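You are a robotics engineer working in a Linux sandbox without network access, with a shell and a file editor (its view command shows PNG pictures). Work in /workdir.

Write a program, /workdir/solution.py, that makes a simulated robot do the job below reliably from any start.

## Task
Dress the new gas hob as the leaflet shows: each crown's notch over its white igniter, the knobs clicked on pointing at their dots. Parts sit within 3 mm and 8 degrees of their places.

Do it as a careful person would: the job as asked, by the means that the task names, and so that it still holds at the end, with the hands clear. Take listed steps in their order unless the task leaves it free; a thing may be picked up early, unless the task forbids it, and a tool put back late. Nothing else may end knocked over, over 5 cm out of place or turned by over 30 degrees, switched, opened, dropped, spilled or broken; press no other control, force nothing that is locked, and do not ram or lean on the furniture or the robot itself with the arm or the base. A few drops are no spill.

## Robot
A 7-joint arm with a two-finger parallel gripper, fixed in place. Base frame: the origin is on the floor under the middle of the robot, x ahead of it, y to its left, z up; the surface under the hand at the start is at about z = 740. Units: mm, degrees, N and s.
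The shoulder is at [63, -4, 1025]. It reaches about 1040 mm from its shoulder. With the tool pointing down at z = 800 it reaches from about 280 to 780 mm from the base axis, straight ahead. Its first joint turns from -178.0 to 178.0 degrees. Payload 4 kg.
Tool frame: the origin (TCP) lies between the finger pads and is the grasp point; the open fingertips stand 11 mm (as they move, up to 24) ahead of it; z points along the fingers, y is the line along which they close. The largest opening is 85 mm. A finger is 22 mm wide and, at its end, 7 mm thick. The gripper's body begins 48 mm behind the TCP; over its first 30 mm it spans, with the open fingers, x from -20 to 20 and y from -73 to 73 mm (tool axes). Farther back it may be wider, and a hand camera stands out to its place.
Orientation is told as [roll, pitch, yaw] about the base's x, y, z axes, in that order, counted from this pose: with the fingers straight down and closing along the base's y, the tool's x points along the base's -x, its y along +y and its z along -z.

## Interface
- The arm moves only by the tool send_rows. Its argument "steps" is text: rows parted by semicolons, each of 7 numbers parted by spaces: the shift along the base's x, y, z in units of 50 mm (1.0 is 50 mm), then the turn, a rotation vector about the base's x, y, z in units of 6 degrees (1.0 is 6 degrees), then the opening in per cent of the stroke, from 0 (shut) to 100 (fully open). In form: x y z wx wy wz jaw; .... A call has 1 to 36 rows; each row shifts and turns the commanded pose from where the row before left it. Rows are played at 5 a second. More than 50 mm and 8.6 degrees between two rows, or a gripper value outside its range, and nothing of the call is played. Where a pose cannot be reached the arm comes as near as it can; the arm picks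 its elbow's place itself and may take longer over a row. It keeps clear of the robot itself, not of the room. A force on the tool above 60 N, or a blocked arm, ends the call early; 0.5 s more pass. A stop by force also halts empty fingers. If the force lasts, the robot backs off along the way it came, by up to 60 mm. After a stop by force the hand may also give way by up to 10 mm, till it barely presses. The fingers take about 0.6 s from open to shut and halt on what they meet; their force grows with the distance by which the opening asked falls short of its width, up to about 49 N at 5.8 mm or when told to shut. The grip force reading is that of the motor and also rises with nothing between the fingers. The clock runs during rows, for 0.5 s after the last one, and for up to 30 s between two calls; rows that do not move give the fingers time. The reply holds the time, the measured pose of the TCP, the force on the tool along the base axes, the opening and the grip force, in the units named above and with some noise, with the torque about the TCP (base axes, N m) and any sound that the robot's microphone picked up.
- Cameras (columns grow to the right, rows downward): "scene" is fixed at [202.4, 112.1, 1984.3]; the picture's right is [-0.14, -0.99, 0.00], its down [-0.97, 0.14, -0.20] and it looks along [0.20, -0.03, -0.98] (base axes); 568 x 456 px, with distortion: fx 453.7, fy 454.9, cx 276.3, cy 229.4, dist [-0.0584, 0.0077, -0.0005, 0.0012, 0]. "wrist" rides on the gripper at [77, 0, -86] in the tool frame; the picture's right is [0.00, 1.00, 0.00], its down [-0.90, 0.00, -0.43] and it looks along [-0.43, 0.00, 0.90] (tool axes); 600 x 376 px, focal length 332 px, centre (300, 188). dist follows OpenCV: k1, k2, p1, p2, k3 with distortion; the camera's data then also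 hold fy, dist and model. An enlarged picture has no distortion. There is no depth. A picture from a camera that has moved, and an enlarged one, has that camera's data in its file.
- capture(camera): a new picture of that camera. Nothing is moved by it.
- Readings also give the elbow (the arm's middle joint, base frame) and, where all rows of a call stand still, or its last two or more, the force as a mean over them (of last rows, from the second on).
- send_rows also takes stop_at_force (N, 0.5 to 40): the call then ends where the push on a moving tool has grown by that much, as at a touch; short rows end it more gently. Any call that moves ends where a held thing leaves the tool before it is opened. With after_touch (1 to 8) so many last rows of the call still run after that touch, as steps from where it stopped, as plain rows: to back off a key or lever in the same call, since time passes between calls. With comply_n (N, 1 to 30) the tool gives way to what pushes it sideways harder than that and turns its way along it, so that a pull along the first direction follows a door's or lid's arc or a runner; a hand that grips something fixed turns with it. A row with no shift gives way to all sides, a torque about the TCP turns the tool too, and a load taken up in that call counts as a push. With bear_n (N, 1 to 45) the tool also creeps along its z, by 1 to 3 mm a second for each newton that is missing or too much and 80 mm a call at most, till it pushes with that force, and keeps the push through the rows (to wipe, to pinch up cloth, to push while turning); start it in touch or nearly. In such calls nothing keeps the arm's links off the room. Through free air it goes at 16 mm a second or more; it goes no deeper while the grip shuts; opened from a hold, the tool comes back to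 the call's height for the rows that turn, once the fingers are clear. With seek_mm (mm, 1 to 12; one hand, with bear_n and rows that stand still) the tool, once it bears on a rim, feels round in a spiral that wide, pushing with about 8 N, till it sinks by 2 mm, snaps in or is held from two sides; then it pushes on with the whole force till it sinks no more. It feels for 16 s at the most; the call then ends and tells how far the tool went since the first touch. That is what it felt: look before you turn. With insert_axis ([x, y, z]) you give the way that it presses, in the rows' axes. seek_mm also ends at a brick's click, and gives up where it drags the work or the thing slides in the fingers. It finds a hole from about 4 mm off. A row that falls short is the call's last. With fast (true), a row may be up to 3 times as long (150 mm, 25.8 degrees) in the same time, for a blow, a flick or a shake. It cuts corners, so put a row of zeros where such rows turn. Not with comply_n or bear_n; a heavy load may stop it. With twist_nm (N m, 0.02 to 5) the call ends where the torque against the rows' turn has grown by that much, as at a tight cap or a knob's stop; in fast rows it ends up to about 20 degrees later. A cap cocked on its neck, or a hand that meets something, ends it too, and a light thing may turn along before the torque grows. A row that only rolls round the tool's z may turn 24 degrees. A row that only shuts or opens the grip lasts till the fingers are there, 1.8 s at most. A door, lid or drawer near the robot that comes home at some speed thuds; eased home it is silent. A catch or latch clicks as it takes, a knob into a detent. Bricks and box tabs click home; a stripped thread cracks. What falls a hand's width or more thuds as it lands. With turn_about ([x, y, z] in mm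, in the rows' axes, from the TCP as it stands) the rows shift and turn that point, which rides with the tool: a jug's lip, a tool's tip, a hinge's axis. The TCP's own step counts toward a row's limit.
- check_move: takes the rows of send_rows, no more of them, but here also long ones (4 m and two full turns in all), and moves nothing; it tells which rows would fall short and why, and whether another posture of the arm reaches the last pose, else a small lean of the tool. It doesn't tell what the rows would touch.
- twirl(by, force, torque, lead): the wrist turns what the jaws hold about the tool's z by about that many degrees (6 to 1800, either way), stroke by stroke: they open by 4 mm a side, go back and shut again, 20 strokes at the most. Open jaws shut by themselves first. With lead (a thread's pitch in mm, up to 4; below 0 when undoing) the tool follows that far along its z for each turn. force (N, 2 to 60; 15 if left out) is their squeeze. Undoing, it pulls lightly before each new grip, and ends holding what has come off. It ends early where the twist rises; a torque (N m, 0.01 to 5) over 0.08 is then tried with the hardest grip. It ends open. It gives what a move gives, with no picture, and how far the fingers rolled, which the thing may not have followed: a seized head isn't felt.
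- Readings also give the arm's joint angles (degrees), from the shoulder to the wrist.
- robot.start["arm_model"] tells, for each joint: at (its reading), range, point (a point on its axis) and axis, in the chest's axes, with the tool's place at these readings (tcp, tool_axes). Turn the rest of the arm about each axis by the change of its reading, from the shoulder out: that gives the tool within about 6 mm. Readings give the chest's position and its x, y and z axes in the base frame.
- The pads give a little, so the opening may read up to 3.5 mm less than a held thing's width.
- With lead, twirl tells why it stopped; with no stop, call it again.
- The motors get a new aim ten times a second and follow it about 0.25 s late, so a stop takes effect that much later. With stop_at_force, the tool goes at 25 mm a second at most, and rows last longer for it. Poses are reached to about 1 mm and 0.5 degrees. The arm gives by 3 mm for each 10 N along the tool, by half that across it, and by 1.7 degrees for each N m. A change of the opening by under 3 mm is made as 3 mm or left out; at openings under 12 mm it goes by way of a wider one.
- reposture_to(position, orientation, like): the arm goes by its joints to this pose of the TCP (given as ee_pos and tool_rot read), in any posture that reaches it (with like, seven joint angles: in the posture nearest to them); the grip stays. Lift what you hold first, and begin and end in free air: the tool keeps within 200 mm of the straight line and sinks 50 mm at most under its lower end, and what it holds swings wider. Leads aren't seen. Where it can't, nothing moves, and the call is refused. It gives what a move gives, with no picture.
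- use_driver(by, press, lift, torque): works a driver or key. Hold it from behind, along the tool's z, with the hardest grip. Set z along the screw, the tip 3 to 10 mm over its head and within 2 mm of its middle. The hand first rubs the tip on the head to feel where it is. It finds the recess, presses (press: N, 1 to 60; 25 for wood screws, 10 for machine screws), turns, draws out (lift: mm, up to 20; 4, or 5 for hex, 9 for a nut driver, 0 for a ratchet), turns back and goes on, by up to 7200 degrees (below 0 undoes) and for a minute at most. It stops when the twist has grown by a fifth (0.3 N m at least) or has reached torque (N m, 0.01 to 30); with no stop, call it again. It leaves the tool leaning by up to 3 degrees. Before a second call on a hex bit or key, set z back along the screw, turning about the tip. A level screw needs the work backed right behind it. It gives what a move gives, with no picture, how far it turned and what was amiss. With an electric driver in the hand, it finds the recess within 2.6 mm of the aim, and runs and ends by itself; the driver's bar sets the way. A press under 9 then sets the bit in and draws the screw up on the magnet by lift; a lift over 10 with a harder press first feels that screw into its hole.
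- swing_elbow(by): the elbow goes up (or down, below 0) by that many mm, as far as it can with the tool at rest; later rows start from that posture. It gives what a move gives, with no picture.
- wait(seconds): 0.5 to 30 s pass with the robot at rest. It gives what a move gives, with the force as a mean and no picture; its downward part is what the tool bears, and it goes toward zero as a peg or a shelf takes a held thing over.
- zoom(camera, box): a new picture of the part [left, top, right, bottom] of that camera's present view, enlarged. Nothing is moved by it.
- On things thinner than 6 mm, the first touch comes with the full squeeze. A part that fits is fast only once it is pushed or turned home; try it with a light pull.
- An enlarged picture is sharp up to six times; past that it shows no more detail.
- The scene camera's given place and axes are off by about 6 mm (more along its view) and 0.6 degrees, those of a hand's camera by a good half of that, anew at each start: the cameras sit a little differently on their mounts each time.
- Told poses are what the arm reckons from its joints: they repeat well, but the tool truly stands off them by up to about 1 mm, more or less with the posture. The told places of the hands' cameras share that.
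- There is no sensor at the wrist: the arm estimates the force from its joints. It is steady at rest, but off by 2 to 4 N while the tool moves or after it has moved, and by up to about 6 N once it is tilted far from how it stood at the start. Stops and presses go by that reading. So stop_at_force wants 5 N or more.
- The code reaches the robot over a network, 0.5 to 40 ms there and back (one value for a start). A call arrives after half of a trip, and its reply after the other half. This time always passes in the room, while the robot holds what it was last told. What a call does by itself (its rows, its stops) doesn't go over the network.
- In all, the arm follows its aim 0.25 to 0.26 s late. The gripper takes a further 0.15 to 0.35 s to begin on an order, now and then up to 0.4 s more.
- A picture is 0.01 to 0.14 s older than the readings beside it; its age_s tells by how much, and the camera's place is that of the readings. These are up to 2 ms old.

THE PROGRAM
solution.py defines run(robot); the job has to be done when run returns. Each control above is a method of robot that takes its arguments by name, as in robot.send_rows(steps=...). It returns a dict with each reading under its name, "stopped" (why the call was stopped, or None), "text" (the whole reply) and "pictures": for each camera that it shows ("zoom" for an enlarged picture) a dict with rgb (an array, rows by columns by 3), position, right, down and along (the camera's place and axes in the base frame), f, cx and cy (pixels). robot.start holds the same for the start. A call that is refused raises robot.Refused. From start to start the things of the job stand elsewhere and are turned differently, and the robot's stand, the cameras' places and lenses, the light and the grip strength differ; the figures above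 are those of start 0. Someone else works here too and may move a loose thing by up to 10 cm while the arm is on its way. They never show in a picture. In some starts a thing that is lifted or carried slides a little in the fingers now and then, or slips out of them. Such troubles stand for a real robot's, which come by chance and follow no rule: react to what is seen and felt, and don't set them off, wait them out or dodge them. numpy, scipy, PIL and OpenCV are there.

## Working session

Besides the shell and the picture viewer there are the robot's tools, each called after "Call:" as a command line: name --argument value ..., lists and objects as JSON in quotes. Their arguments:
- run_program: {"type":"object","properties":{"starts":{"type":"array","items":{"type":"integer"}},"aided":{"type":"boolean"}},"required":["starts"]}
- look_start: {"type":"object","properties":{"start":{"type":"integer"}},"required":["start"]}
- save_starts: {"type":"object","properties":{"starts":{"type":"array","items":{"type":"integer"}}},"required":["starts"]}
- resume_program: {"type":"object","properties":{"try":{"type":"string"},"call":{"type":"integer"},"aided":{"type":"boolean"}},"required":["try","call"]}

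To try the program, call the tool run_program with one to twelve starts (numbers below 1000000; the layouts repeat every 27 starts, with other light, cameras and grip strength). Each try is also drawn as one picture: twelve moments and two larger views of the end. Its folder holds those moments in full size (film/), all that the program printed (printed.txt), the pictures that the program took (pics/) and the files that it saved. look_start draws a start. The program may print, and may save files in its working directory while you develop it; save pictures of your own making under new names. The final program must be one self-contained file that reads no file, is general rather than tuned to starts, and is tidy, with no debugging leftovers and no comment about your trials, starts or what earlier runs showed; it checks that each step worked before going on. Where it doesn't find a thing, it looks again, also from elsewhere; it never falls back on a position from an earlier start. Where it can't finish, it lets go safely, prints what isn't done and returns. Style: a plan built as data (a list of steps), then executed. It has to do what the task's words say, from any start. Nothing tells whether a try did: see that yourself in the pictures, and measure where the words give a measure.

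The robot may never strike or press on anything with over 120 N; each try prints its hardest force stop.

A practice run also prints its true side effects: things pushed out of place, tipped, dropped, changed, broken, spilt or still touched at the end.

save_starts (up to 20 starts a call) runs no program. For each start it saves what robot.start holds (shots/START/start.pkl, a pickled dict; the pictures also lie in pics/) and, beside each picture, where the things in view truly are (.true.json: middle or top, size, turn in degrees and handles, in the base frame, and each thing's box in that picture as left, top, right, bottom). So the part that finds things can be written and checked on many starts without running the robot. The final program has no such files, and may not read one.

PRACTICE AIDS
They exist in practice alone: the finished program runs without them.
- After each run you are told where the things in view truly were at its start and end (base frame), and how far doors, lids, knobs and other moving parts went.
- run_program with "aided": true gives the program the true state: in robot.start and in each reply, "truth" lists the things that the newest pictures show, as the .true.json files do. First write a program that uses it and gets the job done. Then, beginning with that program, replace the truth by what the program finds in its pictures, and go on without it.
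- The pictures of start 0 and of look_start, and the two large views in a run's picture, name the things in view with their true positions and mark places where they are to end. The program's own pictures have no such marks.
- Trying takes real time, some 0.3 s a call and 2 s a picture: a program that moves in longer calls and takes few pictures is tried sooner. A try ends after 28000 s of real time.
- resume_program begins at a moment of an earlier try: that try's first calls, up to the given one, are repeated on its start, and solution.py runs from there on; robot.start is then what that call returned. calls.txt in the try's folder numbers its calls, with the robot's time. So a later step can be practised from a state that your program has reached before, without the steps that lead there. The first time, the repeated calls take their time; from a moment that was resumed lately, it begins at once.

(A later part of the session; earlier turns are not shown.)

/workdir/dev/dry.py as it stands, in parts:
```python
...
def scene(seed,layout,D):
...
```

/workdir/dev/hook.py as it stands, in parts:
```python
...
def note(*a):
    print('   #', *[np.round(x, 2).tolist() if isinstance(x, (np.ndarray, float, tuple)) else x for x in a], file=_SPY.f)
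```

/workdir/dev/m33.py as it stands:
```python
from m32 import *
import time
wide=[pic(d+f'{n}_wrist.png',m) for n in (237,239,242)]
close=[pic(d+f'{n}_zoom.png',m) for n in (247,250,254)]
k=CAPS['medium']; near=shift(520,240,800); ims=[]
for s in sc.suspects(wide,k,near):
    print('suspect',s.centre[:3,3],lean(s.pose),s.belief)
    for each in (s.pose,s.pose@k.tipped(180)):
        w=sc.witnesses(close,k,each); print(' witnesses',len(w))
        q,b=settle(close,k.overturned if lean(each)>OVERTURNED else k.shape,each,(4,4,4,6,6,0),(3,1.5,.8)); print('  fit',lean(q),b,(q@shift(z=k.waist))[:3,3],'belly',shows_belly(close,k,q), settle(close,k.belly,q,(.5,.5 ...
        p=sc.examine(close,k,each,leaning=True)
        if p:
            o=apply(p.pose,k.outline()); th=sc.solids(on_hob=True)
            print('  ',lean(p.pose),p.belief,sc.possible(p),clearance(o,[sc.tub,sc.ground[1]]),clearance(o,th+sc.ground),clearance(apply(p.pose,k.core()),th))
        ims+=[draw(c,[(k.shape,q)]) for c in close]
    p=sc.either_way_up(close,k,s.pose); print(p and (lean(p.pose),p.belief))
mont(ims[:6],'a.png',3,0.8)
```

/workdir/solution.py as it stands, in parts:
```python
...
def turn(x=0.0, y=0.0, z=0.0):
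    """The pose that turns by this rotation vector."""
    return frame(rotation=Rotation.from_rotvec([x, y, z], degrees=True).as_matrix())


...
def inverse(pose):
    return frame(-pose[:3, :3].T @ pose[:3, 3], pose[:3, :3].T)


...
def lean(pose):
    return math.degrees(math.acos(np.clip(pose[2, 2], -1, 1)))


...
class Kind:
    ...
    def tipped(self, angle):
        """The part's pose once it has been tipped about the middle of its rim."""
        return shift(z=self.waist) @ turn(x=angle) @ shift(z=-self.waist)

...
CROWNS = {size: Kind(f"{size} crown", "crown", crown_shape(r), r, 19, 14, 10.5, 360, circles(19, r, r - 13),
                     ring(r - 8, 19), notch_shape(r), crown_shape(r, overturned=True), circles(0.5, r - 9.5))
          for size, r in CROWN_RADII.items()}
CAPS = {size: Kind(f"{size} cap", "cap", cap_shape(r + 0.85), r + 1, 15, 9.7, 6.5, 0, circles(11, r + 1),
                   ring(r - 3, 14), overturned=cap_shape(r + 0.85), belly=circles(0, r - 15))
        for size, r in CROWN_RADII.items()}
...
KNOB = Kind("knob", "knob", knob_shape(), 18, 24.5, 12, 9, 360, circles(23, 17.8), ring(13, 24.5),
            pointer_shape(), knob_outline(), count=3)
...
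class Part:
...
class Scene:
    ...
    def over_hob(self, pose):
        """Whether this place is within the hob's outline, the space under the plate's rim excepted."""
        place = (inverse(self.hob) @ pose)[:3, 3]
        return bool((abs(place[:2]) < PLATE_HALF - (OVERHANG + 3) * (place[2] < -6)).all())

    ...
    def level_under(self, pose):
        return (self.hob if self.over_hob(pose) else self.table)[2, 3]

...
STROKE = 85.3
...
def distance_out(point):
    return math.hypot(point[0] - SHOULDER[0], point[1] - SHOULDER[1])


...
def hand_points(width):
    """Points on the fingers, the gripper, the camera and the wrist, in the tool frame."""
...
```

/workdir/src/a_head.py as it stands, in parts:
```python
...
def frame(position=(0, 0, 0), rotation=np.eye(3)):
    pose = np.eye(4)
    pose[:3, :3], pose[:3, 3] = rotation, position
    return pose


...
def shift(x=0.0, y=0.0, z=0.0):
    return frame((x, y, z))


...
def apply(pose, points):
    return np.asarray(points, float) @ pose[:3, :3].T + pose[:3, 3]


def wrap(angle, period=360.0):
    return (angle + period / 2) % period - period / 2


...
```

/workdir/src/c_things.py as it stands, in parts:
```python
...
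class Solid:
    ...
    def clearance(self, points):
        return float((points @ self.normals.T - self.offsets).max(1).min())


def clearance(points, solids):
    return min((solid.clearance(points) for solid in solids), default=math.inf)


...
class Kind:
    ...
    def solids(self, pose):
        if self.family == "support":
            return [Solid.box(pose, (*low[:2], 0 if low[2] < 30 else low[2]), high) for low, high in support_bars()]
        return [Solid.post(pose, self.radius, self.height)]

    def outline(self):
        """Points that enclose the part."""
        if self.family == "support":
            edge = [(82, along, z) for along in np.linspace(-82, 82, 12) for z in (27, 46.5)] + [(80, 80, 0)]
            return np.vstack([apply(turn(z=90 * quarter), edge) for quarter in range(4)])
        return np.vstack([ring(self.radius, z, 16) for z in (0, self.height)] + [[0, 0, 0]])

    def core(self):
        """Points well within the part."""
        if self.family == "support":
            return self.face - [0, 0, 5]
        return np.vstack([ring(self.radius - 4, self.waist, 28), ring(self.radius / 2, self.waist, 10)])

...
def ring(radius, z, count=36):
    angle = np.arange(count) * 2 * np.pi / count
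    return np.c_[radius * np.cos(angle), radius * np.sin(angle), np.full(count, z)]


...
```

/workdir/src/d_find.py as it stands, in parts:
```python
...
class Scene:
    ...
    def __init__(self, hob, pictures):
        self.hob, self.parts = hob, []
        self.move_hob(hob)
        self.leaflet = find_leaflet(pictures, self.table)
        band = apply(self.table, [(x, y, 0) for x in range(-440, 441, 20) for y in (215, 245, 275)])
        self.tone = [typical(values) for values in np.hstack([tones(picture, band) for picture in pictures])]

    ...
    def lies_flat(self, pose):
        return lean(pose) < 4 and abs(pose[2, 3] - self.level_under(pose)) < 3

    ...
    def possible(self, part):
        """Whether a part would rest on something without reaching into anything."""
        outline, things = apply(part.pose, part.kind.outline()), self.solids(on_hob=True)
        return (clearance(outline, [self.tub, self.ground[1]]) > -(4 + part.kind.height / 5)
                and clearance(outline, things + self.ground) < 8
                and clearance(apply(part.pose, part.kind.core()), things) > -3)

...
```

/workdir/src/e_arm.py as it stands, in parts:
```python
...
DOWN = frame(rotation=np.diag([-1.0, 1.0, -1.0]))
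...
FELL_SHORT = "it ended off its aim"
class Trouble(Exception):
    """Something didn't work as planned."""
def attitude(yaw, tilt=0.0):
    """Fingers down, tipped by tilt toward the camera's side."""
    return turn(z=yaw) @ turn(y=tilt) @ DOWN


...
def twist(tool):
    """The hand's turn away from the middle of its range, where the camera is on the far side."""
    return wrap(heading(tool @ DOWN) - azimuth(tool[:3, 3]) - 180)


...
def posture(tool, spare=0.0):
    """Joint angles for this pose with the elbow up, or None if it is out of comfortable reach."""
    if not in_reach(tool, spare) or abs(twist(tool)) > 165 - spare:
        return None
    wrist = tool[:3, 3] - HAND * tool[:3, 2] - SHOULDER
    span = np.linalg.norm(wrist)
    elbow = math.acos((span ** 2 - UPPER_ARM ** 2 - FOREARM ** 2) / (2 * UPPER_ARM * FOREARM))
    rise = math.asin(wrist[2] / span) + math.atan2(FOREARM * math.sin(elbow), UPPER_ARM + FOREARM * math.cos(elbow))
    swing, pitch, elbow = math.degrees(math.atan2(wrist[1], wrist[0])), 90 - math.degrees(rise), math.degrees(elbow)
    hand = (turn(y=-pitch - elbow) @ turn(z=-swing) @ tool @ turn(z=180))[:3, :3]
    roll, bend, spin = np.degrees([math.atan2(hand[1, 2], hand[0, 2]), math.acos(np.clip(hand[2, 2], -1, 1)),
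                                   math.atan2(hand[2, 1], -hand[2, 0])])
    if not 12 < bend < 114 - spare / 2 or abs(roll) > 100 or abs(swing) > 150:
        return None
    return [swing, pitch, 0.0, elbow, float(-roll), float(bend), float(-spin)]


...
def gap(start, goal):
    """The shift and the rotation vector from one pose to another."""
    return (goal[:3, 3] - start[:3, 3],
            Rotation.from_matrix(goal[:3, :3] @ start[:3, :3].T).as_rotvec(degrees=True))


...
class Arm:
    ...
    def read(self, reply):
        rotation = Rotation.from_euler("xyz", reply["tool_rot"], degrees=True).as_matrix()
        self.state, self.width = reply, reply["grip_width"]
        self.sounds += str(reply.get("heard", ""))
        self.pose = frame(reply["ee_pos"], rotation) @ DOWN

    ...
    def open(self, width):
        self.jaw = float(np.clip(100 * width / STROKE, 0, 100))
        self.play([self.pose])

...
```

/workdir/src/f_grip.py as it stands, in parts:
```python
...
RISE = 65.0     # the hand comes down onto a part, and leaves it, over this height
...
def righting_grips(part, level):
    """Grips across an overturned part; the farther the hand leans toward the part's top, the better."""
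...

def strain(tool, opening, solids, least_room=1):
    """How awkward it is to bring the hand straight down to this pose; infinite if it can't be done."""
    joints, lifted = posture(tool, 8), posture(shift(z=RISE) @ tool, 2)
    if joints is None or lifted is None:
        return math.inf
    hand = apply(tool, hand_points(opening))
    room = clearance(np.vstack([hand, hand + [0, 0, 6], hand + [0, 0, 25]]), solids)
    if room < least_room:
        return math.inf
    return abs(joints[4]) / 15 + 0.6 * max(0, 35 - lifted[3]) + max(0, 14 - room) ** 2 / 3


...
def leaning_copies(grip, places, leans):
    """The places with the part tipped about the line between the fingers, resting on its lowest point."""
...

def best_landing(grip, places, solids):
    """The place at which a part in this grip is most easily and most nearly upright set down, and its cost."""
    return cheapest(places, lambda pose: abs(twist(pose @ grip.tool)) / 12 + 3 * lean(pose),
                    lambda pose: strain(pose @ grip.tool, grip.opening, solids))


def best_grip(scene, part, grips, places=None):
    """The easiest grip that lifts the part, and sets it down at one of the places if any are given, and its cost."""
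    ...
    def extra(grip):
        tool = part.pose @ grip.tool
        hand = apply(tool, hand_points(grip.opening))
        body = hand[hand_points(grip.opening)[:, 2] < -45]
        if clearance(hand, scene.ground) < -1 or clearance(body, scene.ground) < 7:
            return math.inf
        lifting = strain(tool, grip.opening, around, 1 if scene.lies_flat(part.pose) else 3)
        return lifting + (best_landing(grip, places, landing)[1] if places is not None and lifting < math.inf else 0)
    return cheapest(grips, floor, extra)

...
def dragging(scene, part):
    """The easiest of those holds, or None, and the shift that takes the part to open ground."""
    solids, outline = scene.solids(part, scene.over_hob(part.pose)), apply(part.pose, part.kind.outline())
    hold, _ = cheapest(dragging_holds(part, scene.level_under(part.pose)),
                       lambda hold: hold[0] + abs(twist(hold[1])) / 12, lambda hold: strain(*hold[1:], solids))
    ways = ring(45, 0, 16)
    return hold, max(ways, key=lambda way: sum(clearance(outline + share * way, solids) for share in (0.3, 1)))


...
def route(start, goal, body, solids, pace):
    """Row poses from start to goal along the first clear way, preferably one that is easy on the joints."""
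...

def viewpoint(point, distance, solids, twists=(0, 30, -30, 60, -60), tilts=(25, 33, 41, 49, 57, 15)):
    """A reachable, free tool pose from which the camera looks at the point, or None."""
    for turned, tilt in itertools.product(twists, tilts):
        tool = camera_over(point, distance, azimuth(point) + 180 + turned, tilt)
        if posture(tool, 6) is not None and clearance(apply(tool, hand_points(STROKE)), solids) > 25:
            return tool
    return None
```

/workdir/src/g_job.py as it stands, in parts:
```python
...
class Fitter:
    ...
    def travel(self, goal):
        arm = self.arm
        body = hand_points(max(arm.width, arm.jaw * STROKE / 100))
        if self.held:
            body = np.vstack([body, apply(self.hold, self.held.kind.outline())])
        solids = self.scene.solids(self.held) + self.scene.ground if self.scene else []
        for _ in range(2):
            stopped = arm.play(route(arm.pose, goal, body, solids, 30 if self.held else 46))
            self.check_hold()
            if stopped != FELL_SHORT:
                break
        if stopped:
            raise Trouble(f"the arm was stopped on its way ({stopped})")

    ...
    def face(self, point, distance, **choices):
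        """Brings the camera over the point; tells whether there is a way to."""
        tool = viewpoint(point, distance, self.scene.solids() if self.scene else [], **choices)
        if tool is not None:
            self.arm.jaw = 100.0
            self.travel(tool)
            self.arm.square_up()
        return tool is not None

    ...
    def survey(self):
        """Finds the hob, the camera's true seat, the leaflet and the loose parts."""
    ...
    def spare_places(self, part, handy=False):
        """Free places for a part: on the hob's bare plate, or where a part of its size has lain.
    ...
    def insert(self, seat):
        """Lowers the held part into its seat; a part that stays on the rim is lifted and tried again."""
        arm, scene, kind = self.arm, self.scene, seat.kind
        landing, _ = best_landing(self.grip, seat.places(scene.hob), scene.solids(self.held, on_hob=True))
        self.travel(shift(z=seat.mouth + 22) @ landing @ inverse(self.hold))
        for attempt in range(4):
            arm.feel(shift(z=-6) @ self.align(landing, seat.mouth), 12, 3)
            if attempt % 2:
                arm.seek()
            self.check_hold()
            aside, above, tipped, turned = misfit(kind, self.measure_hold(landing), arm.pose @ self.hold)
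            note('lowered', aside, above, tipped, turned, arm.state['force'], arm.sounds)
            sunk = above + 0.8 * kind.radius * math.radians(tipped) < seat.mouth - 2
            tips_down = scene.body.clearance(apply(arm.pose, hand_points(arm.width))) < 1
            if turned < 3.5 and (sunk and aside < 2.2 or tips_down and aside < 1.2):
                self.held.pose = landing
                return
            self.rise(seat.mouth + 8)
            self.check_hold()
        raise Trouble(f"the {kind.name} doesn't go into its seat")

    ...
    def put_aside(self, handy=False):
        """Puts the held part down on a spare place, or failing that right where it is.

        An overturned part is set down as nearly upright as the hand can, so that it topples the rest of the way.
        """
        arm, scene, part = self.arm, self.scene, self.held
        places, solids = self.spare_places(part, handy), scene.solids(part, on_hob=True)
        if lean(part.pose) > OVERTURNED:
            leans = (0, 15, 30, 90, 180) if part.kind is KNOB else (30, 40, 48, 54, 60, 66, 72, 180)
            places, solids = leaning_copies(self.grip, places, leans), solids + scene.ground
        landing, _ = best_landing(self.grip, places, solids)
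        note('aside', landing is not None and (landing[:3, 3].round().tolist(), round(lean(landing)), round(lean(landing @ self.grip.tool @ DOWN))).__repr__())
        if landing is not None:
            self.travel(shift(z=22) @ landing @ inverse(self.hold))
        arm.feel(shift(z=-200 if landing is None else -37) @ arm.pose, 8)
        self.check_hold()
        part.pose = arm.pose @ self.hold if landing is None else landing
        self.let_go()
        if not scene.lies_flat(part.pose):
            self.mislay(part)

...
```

View /workdir/dev/a.png

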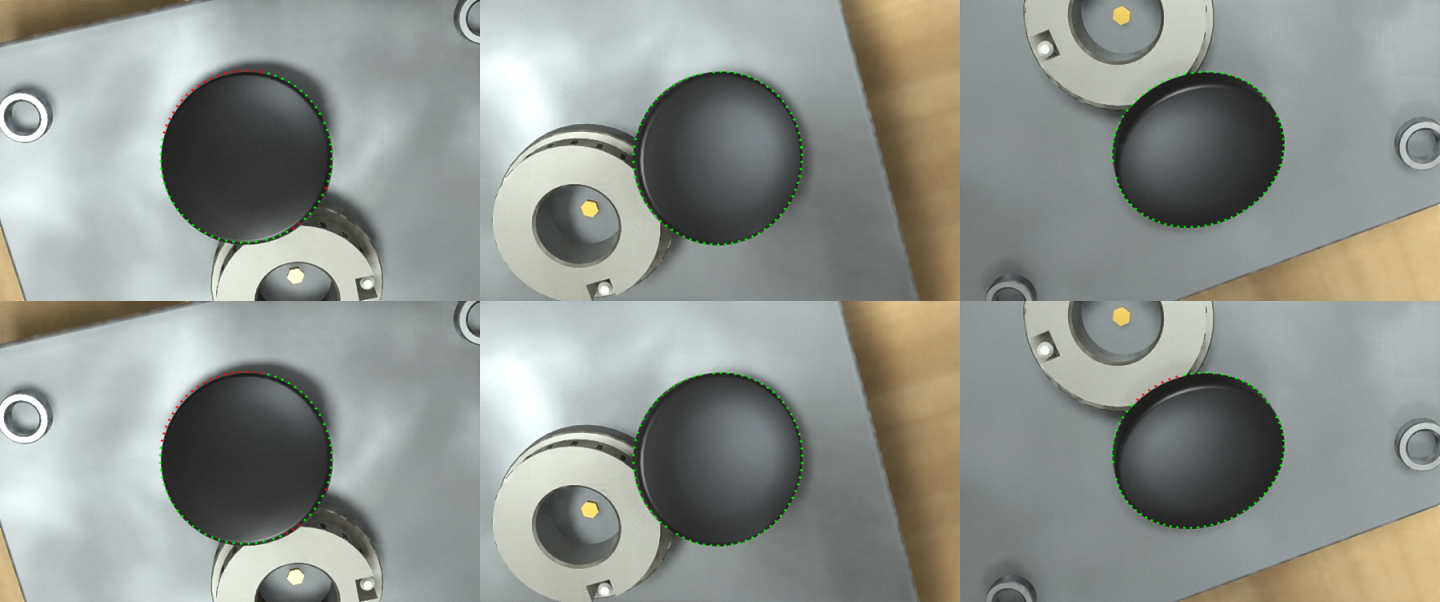

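```bash
cd /workdir; rm -rf src_v032; cp -r src src_v032; python3 - <<'E'
def sub(p,*pairs):
    s=open(p).read()
    for old,new in pairs:
        assert s.count(old)==1,(p,old,s.count(old))
        s=s.replace(old,new)
    open(p,'w').write(s)
sub('src/c_things.py',
 ('''    def outline(self):
        """Points that enclose the part."""''','''    def outline(self, tight=False):
        """Points that enclose the part; a tight outline leaves out the hollow under its rim."""'''),
 ('''        return np.vstack([ring(self.radius, z, 16) for z in (0, self.height)] + [[0, 0, 0]])''',
  '''        bottom = 2 * self.waist - self.height if tight else 0
        return np.vstack([ring(self.radius, z, 16) for z in (bottom, self.height)] + [[0, 0, 0]])'''))
sub('src/d_find.py',
 ('''        outline, things = apply(part.pose, part.kind.outline()), self.solids(on_hob=True)
        return (clearance(outline, [self.tub, self.ground[1]]) > -(4 + part.kind.height / 5)
                and clearance(outline, things + self.ground) < 8
                and clearance(apply(part.pose, part.kind.core()), things) > -3)''',
  '''        kind, things = part.kind, self.solids(on_hob=True)
        sunk = -clearance(apply(part.pose, kind.outline(tight=True)), [self.tub, self.ground[1]])
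        return (sunk < 4 + kind.height / 5 and clearance(apply(part.pose, kind.outline()), things + self.ground) < 8
                and clearance(apply(part.pose, kind.core()), things) > -3)'''),
 ('''        self.hob, self.parts = hob, []
''','''        self.hob, self.parts = hob, []
        self.balked = []        # tool poses that the arm has failed to reach
'''))
sub('src/e_arm.py',
 ('''    if not 12 < bend < 114 - spare / 2 or abs(roll) > 100 or abs(swing) > 150:
''','''    spin = wrap(spin + roll + twist(tool)) - roll - twist(tool)     # the turn that the last joint really has to make
    if not 12 < bend < 114 - spare / 2 or abs(roll) > 100 or abs(swing) > 150 or abs(spin) > 168 - spare:
'''))
sub('src/f_grip.py',
 ('def strain(tool, opening, solids, least_room=1):','def strain(scene, tool, opening, solids, least_room=1):'),
 ('''    if joints is None or lifted is None:
        return math.inf
''','''    if joints is None or lifted is None or any(alike(tool, other) for other in scene.balked):
        return math.inf
'''),
 ('''def strain(''','''def alike(tool, other):
    """Whether two tool poses ask much the same of the arm."""
    move, spin = gap(tool, other)
    return np.linalg.norm(move) < 110 and np.linalg.norm(spin) < 35


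def strain('''),
 ('def best_landing(grip, places, solids):','def best_landing(scene, grip, places, solids):'),
 ('lambda pose: strain(pose @ grip.tool','lambda pose: strain(scene, pose @ grip.tool'),
 ('''        lifting = strain(tool, grip.opening, around, 1 if scene.lies_flat(part.pose) else 3)
        return lifting + (best_landing(grip, places, landing)[1] if places is not None and lifting < math.inf else 0)
''','''        lifting = strain(scene, tool, grip.opening, around, 1 if scene.lies_flat(part.pose) else 3)
        if places is None or lifting == math.inf:
            return lifting
        return lifting + best_landing(scene, grip, places, landing)[1]
'''),
 ('lambda hold: hold[0] + abs(twist(hold[1])) / 12, lambda hold: strain(*hold[1:], solids))',
  'lambda hold: hold[0] + abs(twist(hold[1])) / 12, lambda hold: strain(scene, *hold[1:], solids))'))
sub('src/g_job.py',
 ('best_landing(self.grip, seat.places','best_landing(scene, self.grip, seat.places'),
 ('best_landing(self.grip, places','best_landing(scene, self.grip, places'),
 ('''        if stopped:
            raise Trouble(f"the arm was stopped''','''        if stopped == FELL_SHORT and self.scene:
            self.scene.balked.append(goal)
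        if stopped:
            raise Trouble(f"the arm was stopped'''))
E
cd dev; python3 m33.py | sed -n 2,10p; python3 - <<'E'
from common import *
t=frame([397.9,157.9,931.6],Rotation.from_euler('xyz',[0.2,69.8,160.3],degrees=True).as_matrix())@DOWN
print([posture(shift(z=dz)@t) for dz in (0,-75,-140)])
for tw in (-150,-85,0,85,150): print(np.round(posture(shift(500,0,850)@attitude(180+tw,10)) or []))
E
cat exp_inject.py exp_flip.py
```

```text
suspect [523.35 243.51 797.05] 25.02845715301593 0.8506544056194075
 witnesses 3
  fit 23.944140325708567 0.9403285030499676 [523.33 243.77 796.97] belly False 0.05848920454432062
   23.944140325708567 0.9403285030499676 True -7.42573831174218 -7.42573831174218 2.2869011464557047
 witnesses 3
  fit 156.49631919819086 0.9331938634804371 [523.1  243.9  796.44] belly False 0.04827984825866048
   156.49631919819086 0.653235704436306 True -3.751644033740263 -3.751644033740263 1.6330577866467593
(23.944140325708567, 0.9403285030499676)
suspect [522.53 241.28 808.98] 31.350640198910014 0.4573879917360451
[None, None, None]
[   3.   37.    0.   95.    5.   58. -156.]
[   7.   32.    0.  105.   14.   45. -102.]
[  0.  27.   0. 115.   0.  29.  -0.]
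[ -7.  32.   0. 105. -14.  45. 102.]
[ -3.  37.   0.  95.  -5.  58. 156.]

import random as _random
_travel, _fill = Fitter.travel, Fitter.fit
def _inject(self, goal):
    if self.held and getattr(self, '_budget', 0) and np.linalg.norm((goal - self.arm.pose)[:2, 3]) > 60:
        self._budget -= 1
        arm = self.arm
        body = np.vstack([hand_points(arm.width), apply(self.hold, self.held.kind.outline())])
        poses = route(arm.pose, goal, body, self.scene.solids(self.held) + self.scene.ground, 30)
        k = _random.randint(2, len(poses) - 2)
        poses = poses[:k + 2][-36:] if k < 34 else poses[:36]
        steps = [gap(a, b) for a, b in zip([arm.pose, *poses], poses)]
        wide = 100 * min(85, self.held.kind.width + 14) / STROKE
        rows = [" ".join(f"{v:.4f}" for v in (*m / 50, *s / 6, wide if i >= len(steps) - 3 else 0)) for i, (m, s) in enumerate(steps)]
        arm.read(arm.robot.send_rows(steps=";".join(rows)))
        note('INJ', self.held.kind.name, apply(inverse(self.scene.hob), (arm.pose @ self.hold)[:3, 3]))
        arm.open(0)
        self.check_hold()
    _travel(self, goal)
Fitter.travel = _inject
_persist = Fitter.persist
def _p(self, action, arguments):
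    self._budget = _random.random() < 0.8
    return _persist(self, action, arguments)
Fitter.persist = _p

def _exp(robot):
    f = Fitter(robot); f.survey(); S = f.scene
    def shots(kind, at):
        at = (*at[:2], S.level_under(shift(*at)))
        note('SHOTS', kind.name, len(_LOG), at)
        f.look_round(at, 320)
        for w in f.look_at(at, 200):
            f.arm.close_up(w, apply(shift(*at), ring(35, 10)))
    for kind in (BEZEL, KNOB, CAPS['small']):
        try:
            part = min((p for p in S.loose(kind) if not S.over_hob(p.pose) and not getattr(p, 'done', 0)), key=lambda p: abs(distance_out(p.pose[:3, 3]) - 560))
            part = f.confirm(part)[0]
            part.pose = part.pose @ kind.tipped(180)
            for _ in range(3):
                part, grip, _ = f.choose(Seat(kind, np.eye(4), 0), [part])
                f.pick(part, grip)
                f.put_aside(True)
                f.mislaid = []
                at = apply(part.pose, (0, 0, kind.waist))
                shots(kind, at)
                if lean(part.pose) < 80: break
            S.parts.append(Part(kind, shift(*at[:2], S.level_under(part.pose)), 2.0, True)); S.parts[-1].done = 1
            S.parts[-1].fitted = kind.count == 1
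        except Trouble as t:
            note('TROUBLE', t); f.held = None; f.rise(40)
_run = _exp
```

```bash
cd /workdir; python3 - <<'E'
def sub(p,*pairs):
    s=open(p).read()
    for old,new in pairs:
        assert s.count(old)==1,(p,old,s.count(old))
        s=s.replace(old,new)
    open(p,'w').write(s)
sub('src/f_grip.py',
 ('''def alike(tool, other):
    """Whether two tool poses ask much the same of the arm."""
    move, spin = gap(tool, other)
    return np.linalg.norm(move) < 110 and np.linalg.norm(spin) < 35
''','''def balks(scene, tool):
    """Whether the arm has already failed to reach much the same pose."""
    gaps = (gap(tool, other) for other in (scene.balked if scene else []))
    return any(np.linalg.norm(move) < 110 and np.linalg.norm(spin) < 35 for move, spin in gaps)
'''),
 ('any(alike(tool, other) for other in scene.balked)','balks(scene, tool)'),
 ('def viewpoint(point, distance, solids, twists','def viewpoint(scene, point, distance, twists'),
 ('''    for turned, tilt in itertools.product(twists, tilts):
''','''    solids = scene.solids() if scene else []
    for turned, tilt in itertools.product(twists, tilts):
'''),
 ('''        if posture(tool, 6) is not None and clearance(apply(tool, hand_points(STROKE)), solids) > 25:
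''','''        if posture(tool, 6) and not balks(scene, tool) and clearance(apply(tool, hand_points(STROKE)), solids) > 25:
'''))
sub('src/g_job.py',('viewpoint(point, distance, self.scene.solids() if self.scene else [], **choices)','viewpoint(self.scene, point, distance, **choices)'))
E
cat > dev/exp_check.py <<'E'

def _exp(robot):
    f = Fitter(robot); f.survey(); S, arm = f.scene, f.arm
    rng = np.random.default_rng(int(abs(S.hob[1, 3])))
    n = 0
    while n < 45:
        kind = [CAPS['medium'], CROWNS['small'], KNOB, CAPS['large']][n % 4]
        at = S.hob @ shift(rng.uniform(-420, 460), rng.uniform(-170, 300))
        at = shift(*at[:2, 3], S.level_under(at)) @ turn(z=rng.uniform(0, 360))
        tip = 90 if kind is KNOB and n % 8 < 4 else rng.choice([180, 180, 160])
        pose = kind.tipped(tip); pose = at @ shift(z=-apply(pose, kind.outline())[:, 2].min()) @ pose
        part = Part(kind, pose)
        if clearance(apply(pose, kind.outline()), S.solids(None, S.over_hob(pose))) < 12 or not 250 < distance_out(pose[:3, 3]) < 760: continue
        n += 1
        grip, cost = best_grip(S, part, righting_grips(part, S.level_under(pose)))
        if not grip:
            note('CASE', n, kind.name, pose[:3, 3].round(), 'NOGRIP'); continue
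        try:
            f.face(pose[:3, 3], 300)
            tool = pose @ grip.tool
            body = hand_points(grip.opening)
            A = route(arm.pose, shift(z=RISE) @ tool, body, S.solids() + S.ground, 46) + [tool, shift(z=50) @ tool]
            places, solids = f.spare_places(part, True), S.solids(part, on_hob=True)
            leans = (0, 15, 30, 90, 180) if kind is KNOB else (30, 40, 48, 54, 60, 66, 72, 180)
            landing, _ = best_landing(S, grip, leaning_copies(grip, places, leans), solids + S.ground)
            B = []
            if landing is not None:
                body = np.vstack([hand_points(kind.width), apply(inverse(grip.tool), kind.outline())])
                B = route(A[-1], shift(z=22) @ landing @ grip.tool, body, S.solids() + S.ground, 30) + [landing @ grip.tool]
            bad = sum(posture(p) is None for p in A), sum(posture(p) is None for p in B)
            pickn = lambda P, k: [P[i] for i in np.unique(np.linspace(0, len(P) - 1, k).round().astype(int))] if P else []
            P = pickn(A[:-2], 13) + A[-2:] + pickn(B[:-1], 20) + B[-1:]
            steps = [gap(a, b) for a, b in zip([arm.pose, *P], P)]
            r = robot.r.check_move(steps=";".join(" ".join(f"{v:.4f}" for v in (*m / 50, *s / 6, 100)) for m, s in steps))
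            note('CASE', n, kind.name, pose[:3, 3].round(), 'tilt', round(lean(tool @ DOWN)), 'q', np.round(posture(tool)), 'land', landing is not None and (round(lean(landing)), round(lean(landing @ grip.tool @ DOWN))).__repr__(), landing is not None and np.round(posture(landing @ grip.tool)), 'awk', bad.__repr__(), 'rowsA', len(pickn(A[:-2], 13)) + 2, '|', r['text'].replace('\n', ' ')[:330])
        except (Trouble, robot.Refused) as t:
            note('CASE', n, 'TROUBLE', t)
_run = _exp
E
cat src/*.py dev/hook.py dev/exp_check.py > solution.py; python3 -c "import solution"
```

```text
(no output)
```

Call:
run_program --starts '[1081,2191,4411]' --aided true

```text
start 1081: the program ran to its end; ended at 212 s after 108 calls; force stops 0; side effects: none; picture: runs/036_start1081/film.png
truly, at the start (base frame, mm): large burner crown middle [568.0, 142.0, 749.0], turned 44.0 degrees; small burner crown middle [679.0, 142.0, 749.0], turned -57.0 degrees; medium burner crown middle [505.0, 67.0, 749.0], turned -55.0 degrees; large burner cap middle [628.0, -99.0, 747.0], turned -97.0 degrees; small burner cap middle [545.0, -4.0, 747.0], turned -102.0 degrees; medium burner cap middle [698.0, -31.0, 747.0], turned -48.0 degrees; brass knob bezel middle [486.0, 549.0, 744.0], turned -44.0 degrees; brass knob bezel middle [520.0, 439.0, 744.0], turned -48.0 degrees; brass knob bezel middle [584.0, 403.0, 744.0], turned -29.0 degrees; pan support middle [19.0, 667.0, 763.0], turned -47.0 degrees; pan support middle [155.0, 804.0, 763.0], turned -45.0 degrees; pan support middle [387.0, 728.0, 763.0], turned 91.0 degrees; hob knob middle [669.0, 323.0, 752.0], turned 153.0 degrees; hob knob middle [779.0, 247.0, 752.0], turned -89.0 degrees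; hob knob middle [755.0, 173.0, 752.0], turned -144.0 degrees; gas hob middle [326.0, 368.0, 772.0], turned -45.0 degrees
truly, at the end (base frame, mm): large burner crown middle [568.0, 142.0, 749.0], turned 44.0 degrees; small burner crown middle [679.0, 142.0, 749.0], turned -57.0 degrees; medium burner crown middle [505.0, 67.0, 749.0], turned -55.0 degrees; large burner cap middle [628.0, -99.0, 747.0], turned -97.0 degrees; small burner cap middle [545.0, -4.0, 747.0], turned -102.0 degrees; medium burner cap middle [698.0, -31.0, 747.0], turned -48.0 degrees; brass knob bezel middle [486.0, 549.0, 744.0], turned -44.0 degrees; brass knob bezel middle [520.0, 439.0, 744.0], turned -48.0 degrees; brass knob bezel middle [584.0, 403.0, 744.0], turned -29.0 degrees; pan support middle [19.0, 667.0, 763.0], turned -47.0 degrees; pan support middle [155.0, 804.0, 763.0], turned -45.0 degrees; pan support middle [387.0, 728.0, 763.0], turned 91.0 degrees; hob knob middle [669.0, 323.0, 752.0], turned 153.0 degrees; hob knob middle [779.0, 247.0, 752.0], turned -89.0 degrees; hob knob middle [755.0, 173.0, 752.0], turned -144.0 degrees; gas hob leaflet middle [755.0, 524.0, 873.0], turned -41.0 degrees

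start 2191: the program ran to its end; ended at 233 s after 112 calls; force stops 0; side effects: none; picture: runs/036_start2191/film.png
truly, at the start (base frame, mm): large burner crown middle [117.0, -505.0, 749.0], turned 129.0 degrees; small burner crown middle [149.0, -596.0, 749.0], turned 95.0 degrees; medium burner crown middle [-4.0, -427.0, 749.0], turned 109.0 degrees; large burner cap middle [16.0, -542.0, 747.0], turned 139.0 degrees; small burner cap middle [-70.0, -494.0, 747.0], turned -15.0 degrees; medium burner cap middle [52.0, -674.0, 747.0], turned 47.0 degrees; brass knob bezel middle [493.0, -510.0, 744.0], turned -140.0 degrees; brass knob bezel middle [523.0, -411.0, 744.0], turned -34.0 degrees; brass knob bezel middle [427.0, -467.0, 744.0], turned -34.0 degrees; pan support middle [630.0, 104.0, 763.0], turned 36.0 degrees; pan support middle [865.0, -64.0, 763.0], turned -30.0 degrees; pan support middle [756.0, -368.0, 763.0], turned 151.0 degrees; hob knob middle [353.0, -570.0, 752.0], turned -174.0 degrees; hob knob middle [313.0, -623.0, 752.0], turned 66.0 degrees; hob knob middle [192.0, -692.0, 752.0], turned 34.0 degrees; gas hob middle [368.0, -255.0, 772.0], turned -135.0 degrees
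truly, at the end (base frame, mm): large burner crown middle [117.0, -505.0, 749.0], turned 129.0 degrees; small burner crown middle [149.0, -596.0, 749.0], turned 95.0 degrees; medium burner crown middle [-4.0, -427.0, 749.0], turned 109.0 degrees; large burner cap middle [16.0, -542.0, 747.0], turned 139.0 degrees; small burner cap middle [-70.0, -494.0, 747.0], turned -15.0 degrees; medium burner cap middle [52.0, -674.0, 747.0], turned 47.0 degrees; brass knob bezel middle [493.0, -510.0, 744.0], turned -140.0 degrees; brass knob bezel middle [523.0, -411.0, 744.0], turned -34.0 degrees; brass knob bezel middle [427.0, -467.0, 744.0], turned -34.0 degrees; pan support middle [630.0, 104.0, 763.0], turned 36.0 degrees; pan support middle [865.0, -64.0, 763.0], turned -30.0 degrees; pan support middle [756.0, -368.0, 763.0], turned 151.0 degrees; hob knob middle [353.0, -570.0, 752.0], turned -174.0 degrees; hob knob middle [313.0, -623.0, 752.0], turned 66.0 degrees; hob knob middle [192.0, -692.0, 752.0], turned 34.0 degrees; gas hob middle [368.0, -255.0, 772.0], turned -135.0 degrees

start 4411: the program ran to its end; ended at 212 s after 110 calls; force stops 0; side effects: none; picture: runs/036_start4411/film.png
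truly, at the start (base frame, mm): large burner crown middle [429.0, -174.0, 749.0], turned -27.0 degrees; small burner crown middle [603.0, -188.0, 749.0], turned 15.0 degrees; medium burner crown middle [307.0, -210.0, 749.0], turned 103.0 degrees; large burner cap middle [790.0, -327.0, 747.0], turned 59.0 degrees; small burner cap middle [525.0, -397.0, 747.0], turned 113.0 degrees; medium burner cap middle [427.0, -272.0, 747.0], turned 158.0 degrees; brass knob bezel middle [680.0, 206.0, 744.0], turned 110.0 degrees; brass knob bezel middle [690.0, 70.0, 744.0], turned 174.0 degrees; brass knob bezel middle [620.0, -276.0, 744.0], turned -7.0 degrees; pan support middle [388.0, 608.0, 763.0], turned 159.0 degrees; pan support middle [649.0, 621.0, 763.0], turned -156.0 degrees; pan support middle [716.0, 367.0, 763.0], turned -89.0 degrees; hob knob middle [700.0, -58.0, 752.0], turned 117.0 degrees; hob knob middle [688.0, -240.0, 752.0], turned -125.0 degrees; hob knob middle [534.0, -185.0, 752.0], turned 109.0 degrees; gas hob middle [441.0, 180.0, 772.0], turned -90.0 degrees
truly, at the end (base frame, mm): large burner crown middle [429.0, -174.0, 749.0], turned -27.0 degrees; small burner crown middle [603.0, -188.0, 749.0], turned 15.0 degrees; medium burner crown middle [307.0, -210.0, 749.0], turned 103.0 degrees; large burner cap middle [790.0, -327.0, 747.0], turned 59.0 degrees; small burner cap middle [525.0, -397.0, 747.0], turned 113.0 degrees; medium burner cap middle [427.0, -272.0, 747.0], turned 158.0 degrees; brass knob bezel middle [680.0, 206.0, 744.0], turned 110.0 degrees; brass knob bezel middle [690.0, 70.0, 744.0], turned 174.0 degrees; brass knob bezel middle [620.0, -276.0, 744.0], turned -7.0 degrees; pan support middle [388.0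, 608.0, 763.0], turned 159.0 degrees; pan support middle [649.0, 621.0, 763.0], turned -156.0 degrees; pan support middle [716.0, 367.0, 763.0], turned -89.0 degrees; hob knob middle [700.0, -58.0, 752.0], turned 117.0 degrees; hob knob middle [688.0, -240.0, 752.0], turned -125.0 degrees; hob knob middle [534.0, -185.0, 752.0], turned 109.0 degrees; gas hob leaflet middle [855.0, -26.0, 873.0], turned -90.0 degrees
```

```bash
cd /workdir; cp dev/final_v032.py solution.py; grep -h CASE runs/036_*/trace.txt > dev/cases.txt; wc -l dev/cases.txt; head -3 dev/cases.txt | cut -c1-520; echo; sed 's/.*| //' dev/cases.txt | cut -c1-40 | sed 's/[0-9.-]\+/N/g' | sort | uniq -c | sort -rn | head
```

```text
135 dev/cases.txt
   # CASE 1 medium cap [554.0, 494.0, 764.0] tilt 32 q [51.0, 55.0, 0.0, 86.0, 53.0, 17.0, -74.0] land False False awk (0, 0) rowsA 8 | every row is in reach
   # CASE 2 small crown [143.0, 545.0, 809.0] tilt 70 q [108.0, 82.0, 0.0, 42.0, 52.0, 106.0, -136.0] land (30, 60) [109.0, 67.0, 0.0, 69.0, 38.0, 94.0, 33.0] awk (0, 0) rowsA 15 | every row is in reach
   # CASE 3 knob [698.0, 90.0, 758.0] NOGRIP

    126 every row is in reach
      3 would fall short: row N (row N: the ar
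      2    # CASE N small crown [N, N,
      1    # CASE N small crown [N, N, N
      1    # CASE N medium cap [N, N, N
      1    # CASE N large cap [N, N, N
      1    # CASE N knob [N, N, N] NO
```

```bash
cd /workdir; grep -v "every row" dev/cases.txt | cut -c1-560; echo; grep -c "land False" dev/cases.txt; grep "land False" dev/cases.txt | cut -c1-130 | head -30;  grep -v "awk (0, 0)" dev/cases.txt | grep "every row" | wc -l; grep -o "land ([0-9]*" dev/cases.txt | sort | uniq -c
```

```text
   # CASE 3 knob [698.0, 90.0, 758.0] NOGRIP
   # CASE 4 large cap [414.0, 156.0, 799.0] tilt 70 q [-7.0, 69.0, 0.0, 79.0, -38.0, 95.0, 160.0] land (48, 62) [112.0, 66.0, 0.0, 74.0, 41.0, 91.0, 29.0] awk (0, 0) rowsA 15 | would fall short: row 31 (row 31: the arm would meet the robot's body; short by 8.0 mm and 2.0 degrees; another posture of the arm reaches the last pose)
   # CASE 34 small crown [409.0, 139.0, 803.0] tilt 64 q [-7.0, 65.0, 0.0, 81.0, -34.0, 92.0, 160.0] land (54, 62) [110.0, 68.0, 0.0, 68.0, 38.0, 96.0, 29.0] awk (0, 0) rowsA 15 | would fall short: row 32 (row 32: the arm would meet the robot's body; short by 6.0 mm and 1.0 degrees; another posture of the arm reaches the last pose)
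   # CASE 38 small crown [381.0, 226.0, 803.0] tilt 70 q [5.0, 70.0, 0.0, 76.0, -37.0, 97.0, 159.0] land (48, 62) [112.0, 66.0, 0.0, 73.0, 41.0, 92.0, 29.0] awk (0, 0) rowsA 15 | would fall short: row 32 (row 32: the arm would meet the robot's body; short by 9.0 mm and 2.0 degrees; another posture of the arm reaches the last pose)
   # CASE 30 small crown [317.0, -681.0, 766.0] NOGRIP
   # CASE 33 medium cap [598.0, 104.0, 756.0] NOGRIP
   # CASE 40 large cap [620.0, -276.0, 766.0] NOGRIP
   # CASE 42 small crown [259.0, -625.0, 766.0] NOGRIP
   # CASE 2 small crown [313.0, 505.0, 766.0] NOGRIP

6
   # CASE 1 medium cap [554.0, 494.0, 764.0] tilt 32 q [51.0, 55.0, 0.0, 86.0, 53.0, 17.0, -74.0] land False False awk (0, 0) rows
   # CASE 12 large cap [458.0, 361.0, 809.0] tilt 16 q [42.0, 38.0, 0.0, 105.0, -3.0, 21.0, 6.0] land False False awk (0, 0) rowsA
   # CASE 41 medium cap [286.0, 403.0, 808.0] tilt 16 q [62.0, 32.0, 0.0, 120.0, 11.0, 13.0, -20.0] land False False awk (0, 0) ro
   # CASE 13 medium cap [499.0, 528.0, 764.0] tilt 0 q [50.0, 68.0, 0.0, 41.0, 0.0, 71.0, -71.0] land False False awk (0, 0) rowsA
   # CASE 22 small crown [407.0, 419.0, 810.0] tilt 16 q [51.0, 38.0, 0.0, 105.0, 4.0, 22.0, -10.0] land False False awk (0, 0) ro
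   # CASE 33 medium cap [441.0, 292.0, 808.0] tilt 16 q [36.0, 33.0, 0.0, 117.0, -5.0, 15.0, 9.0] land False False awk (0, 0) rows
2
      6 land (0
      9 land (15
      2 land (180
      4 land (30
      5 land (40
     25 land (48
     27 land (54
     14 land (60
      8 land (66
      9 land (72
     14 land (90
```

```bash
cd /workdir; python3 - <<'E'
def sub(p,*pairs):
    s=open(p).read()
    for old,new in pairs:
        assert s.count(old)==1,(p,old,s.count(old))
        s=s.replace(old,new)
    open(p,'w').write(s)
sub('src/e_arm.py',("    if not 12 < bend < 114 - spare / 2 or abs(roll) > 100 or abs(swing) > 150 or abs(spin) > 168 - spare:\n",
"    if not (-150 < swing < 108 and 12 < bend < 114 - spare / 2 and abs(roll) < 100 and abs(spin) < 168 - spare):\n"))
sub('src/g_job.py',("(30, 40, 48, 54, 60, 66, 72, 180)","(30, 40, 48, 54, 60, 66, 72, 155, 180)"))
E
cat src/*.py dev/hook.py dev/exp_inject.py > solution.py; python3 -c "import solution"
```

```text
(no output)
```

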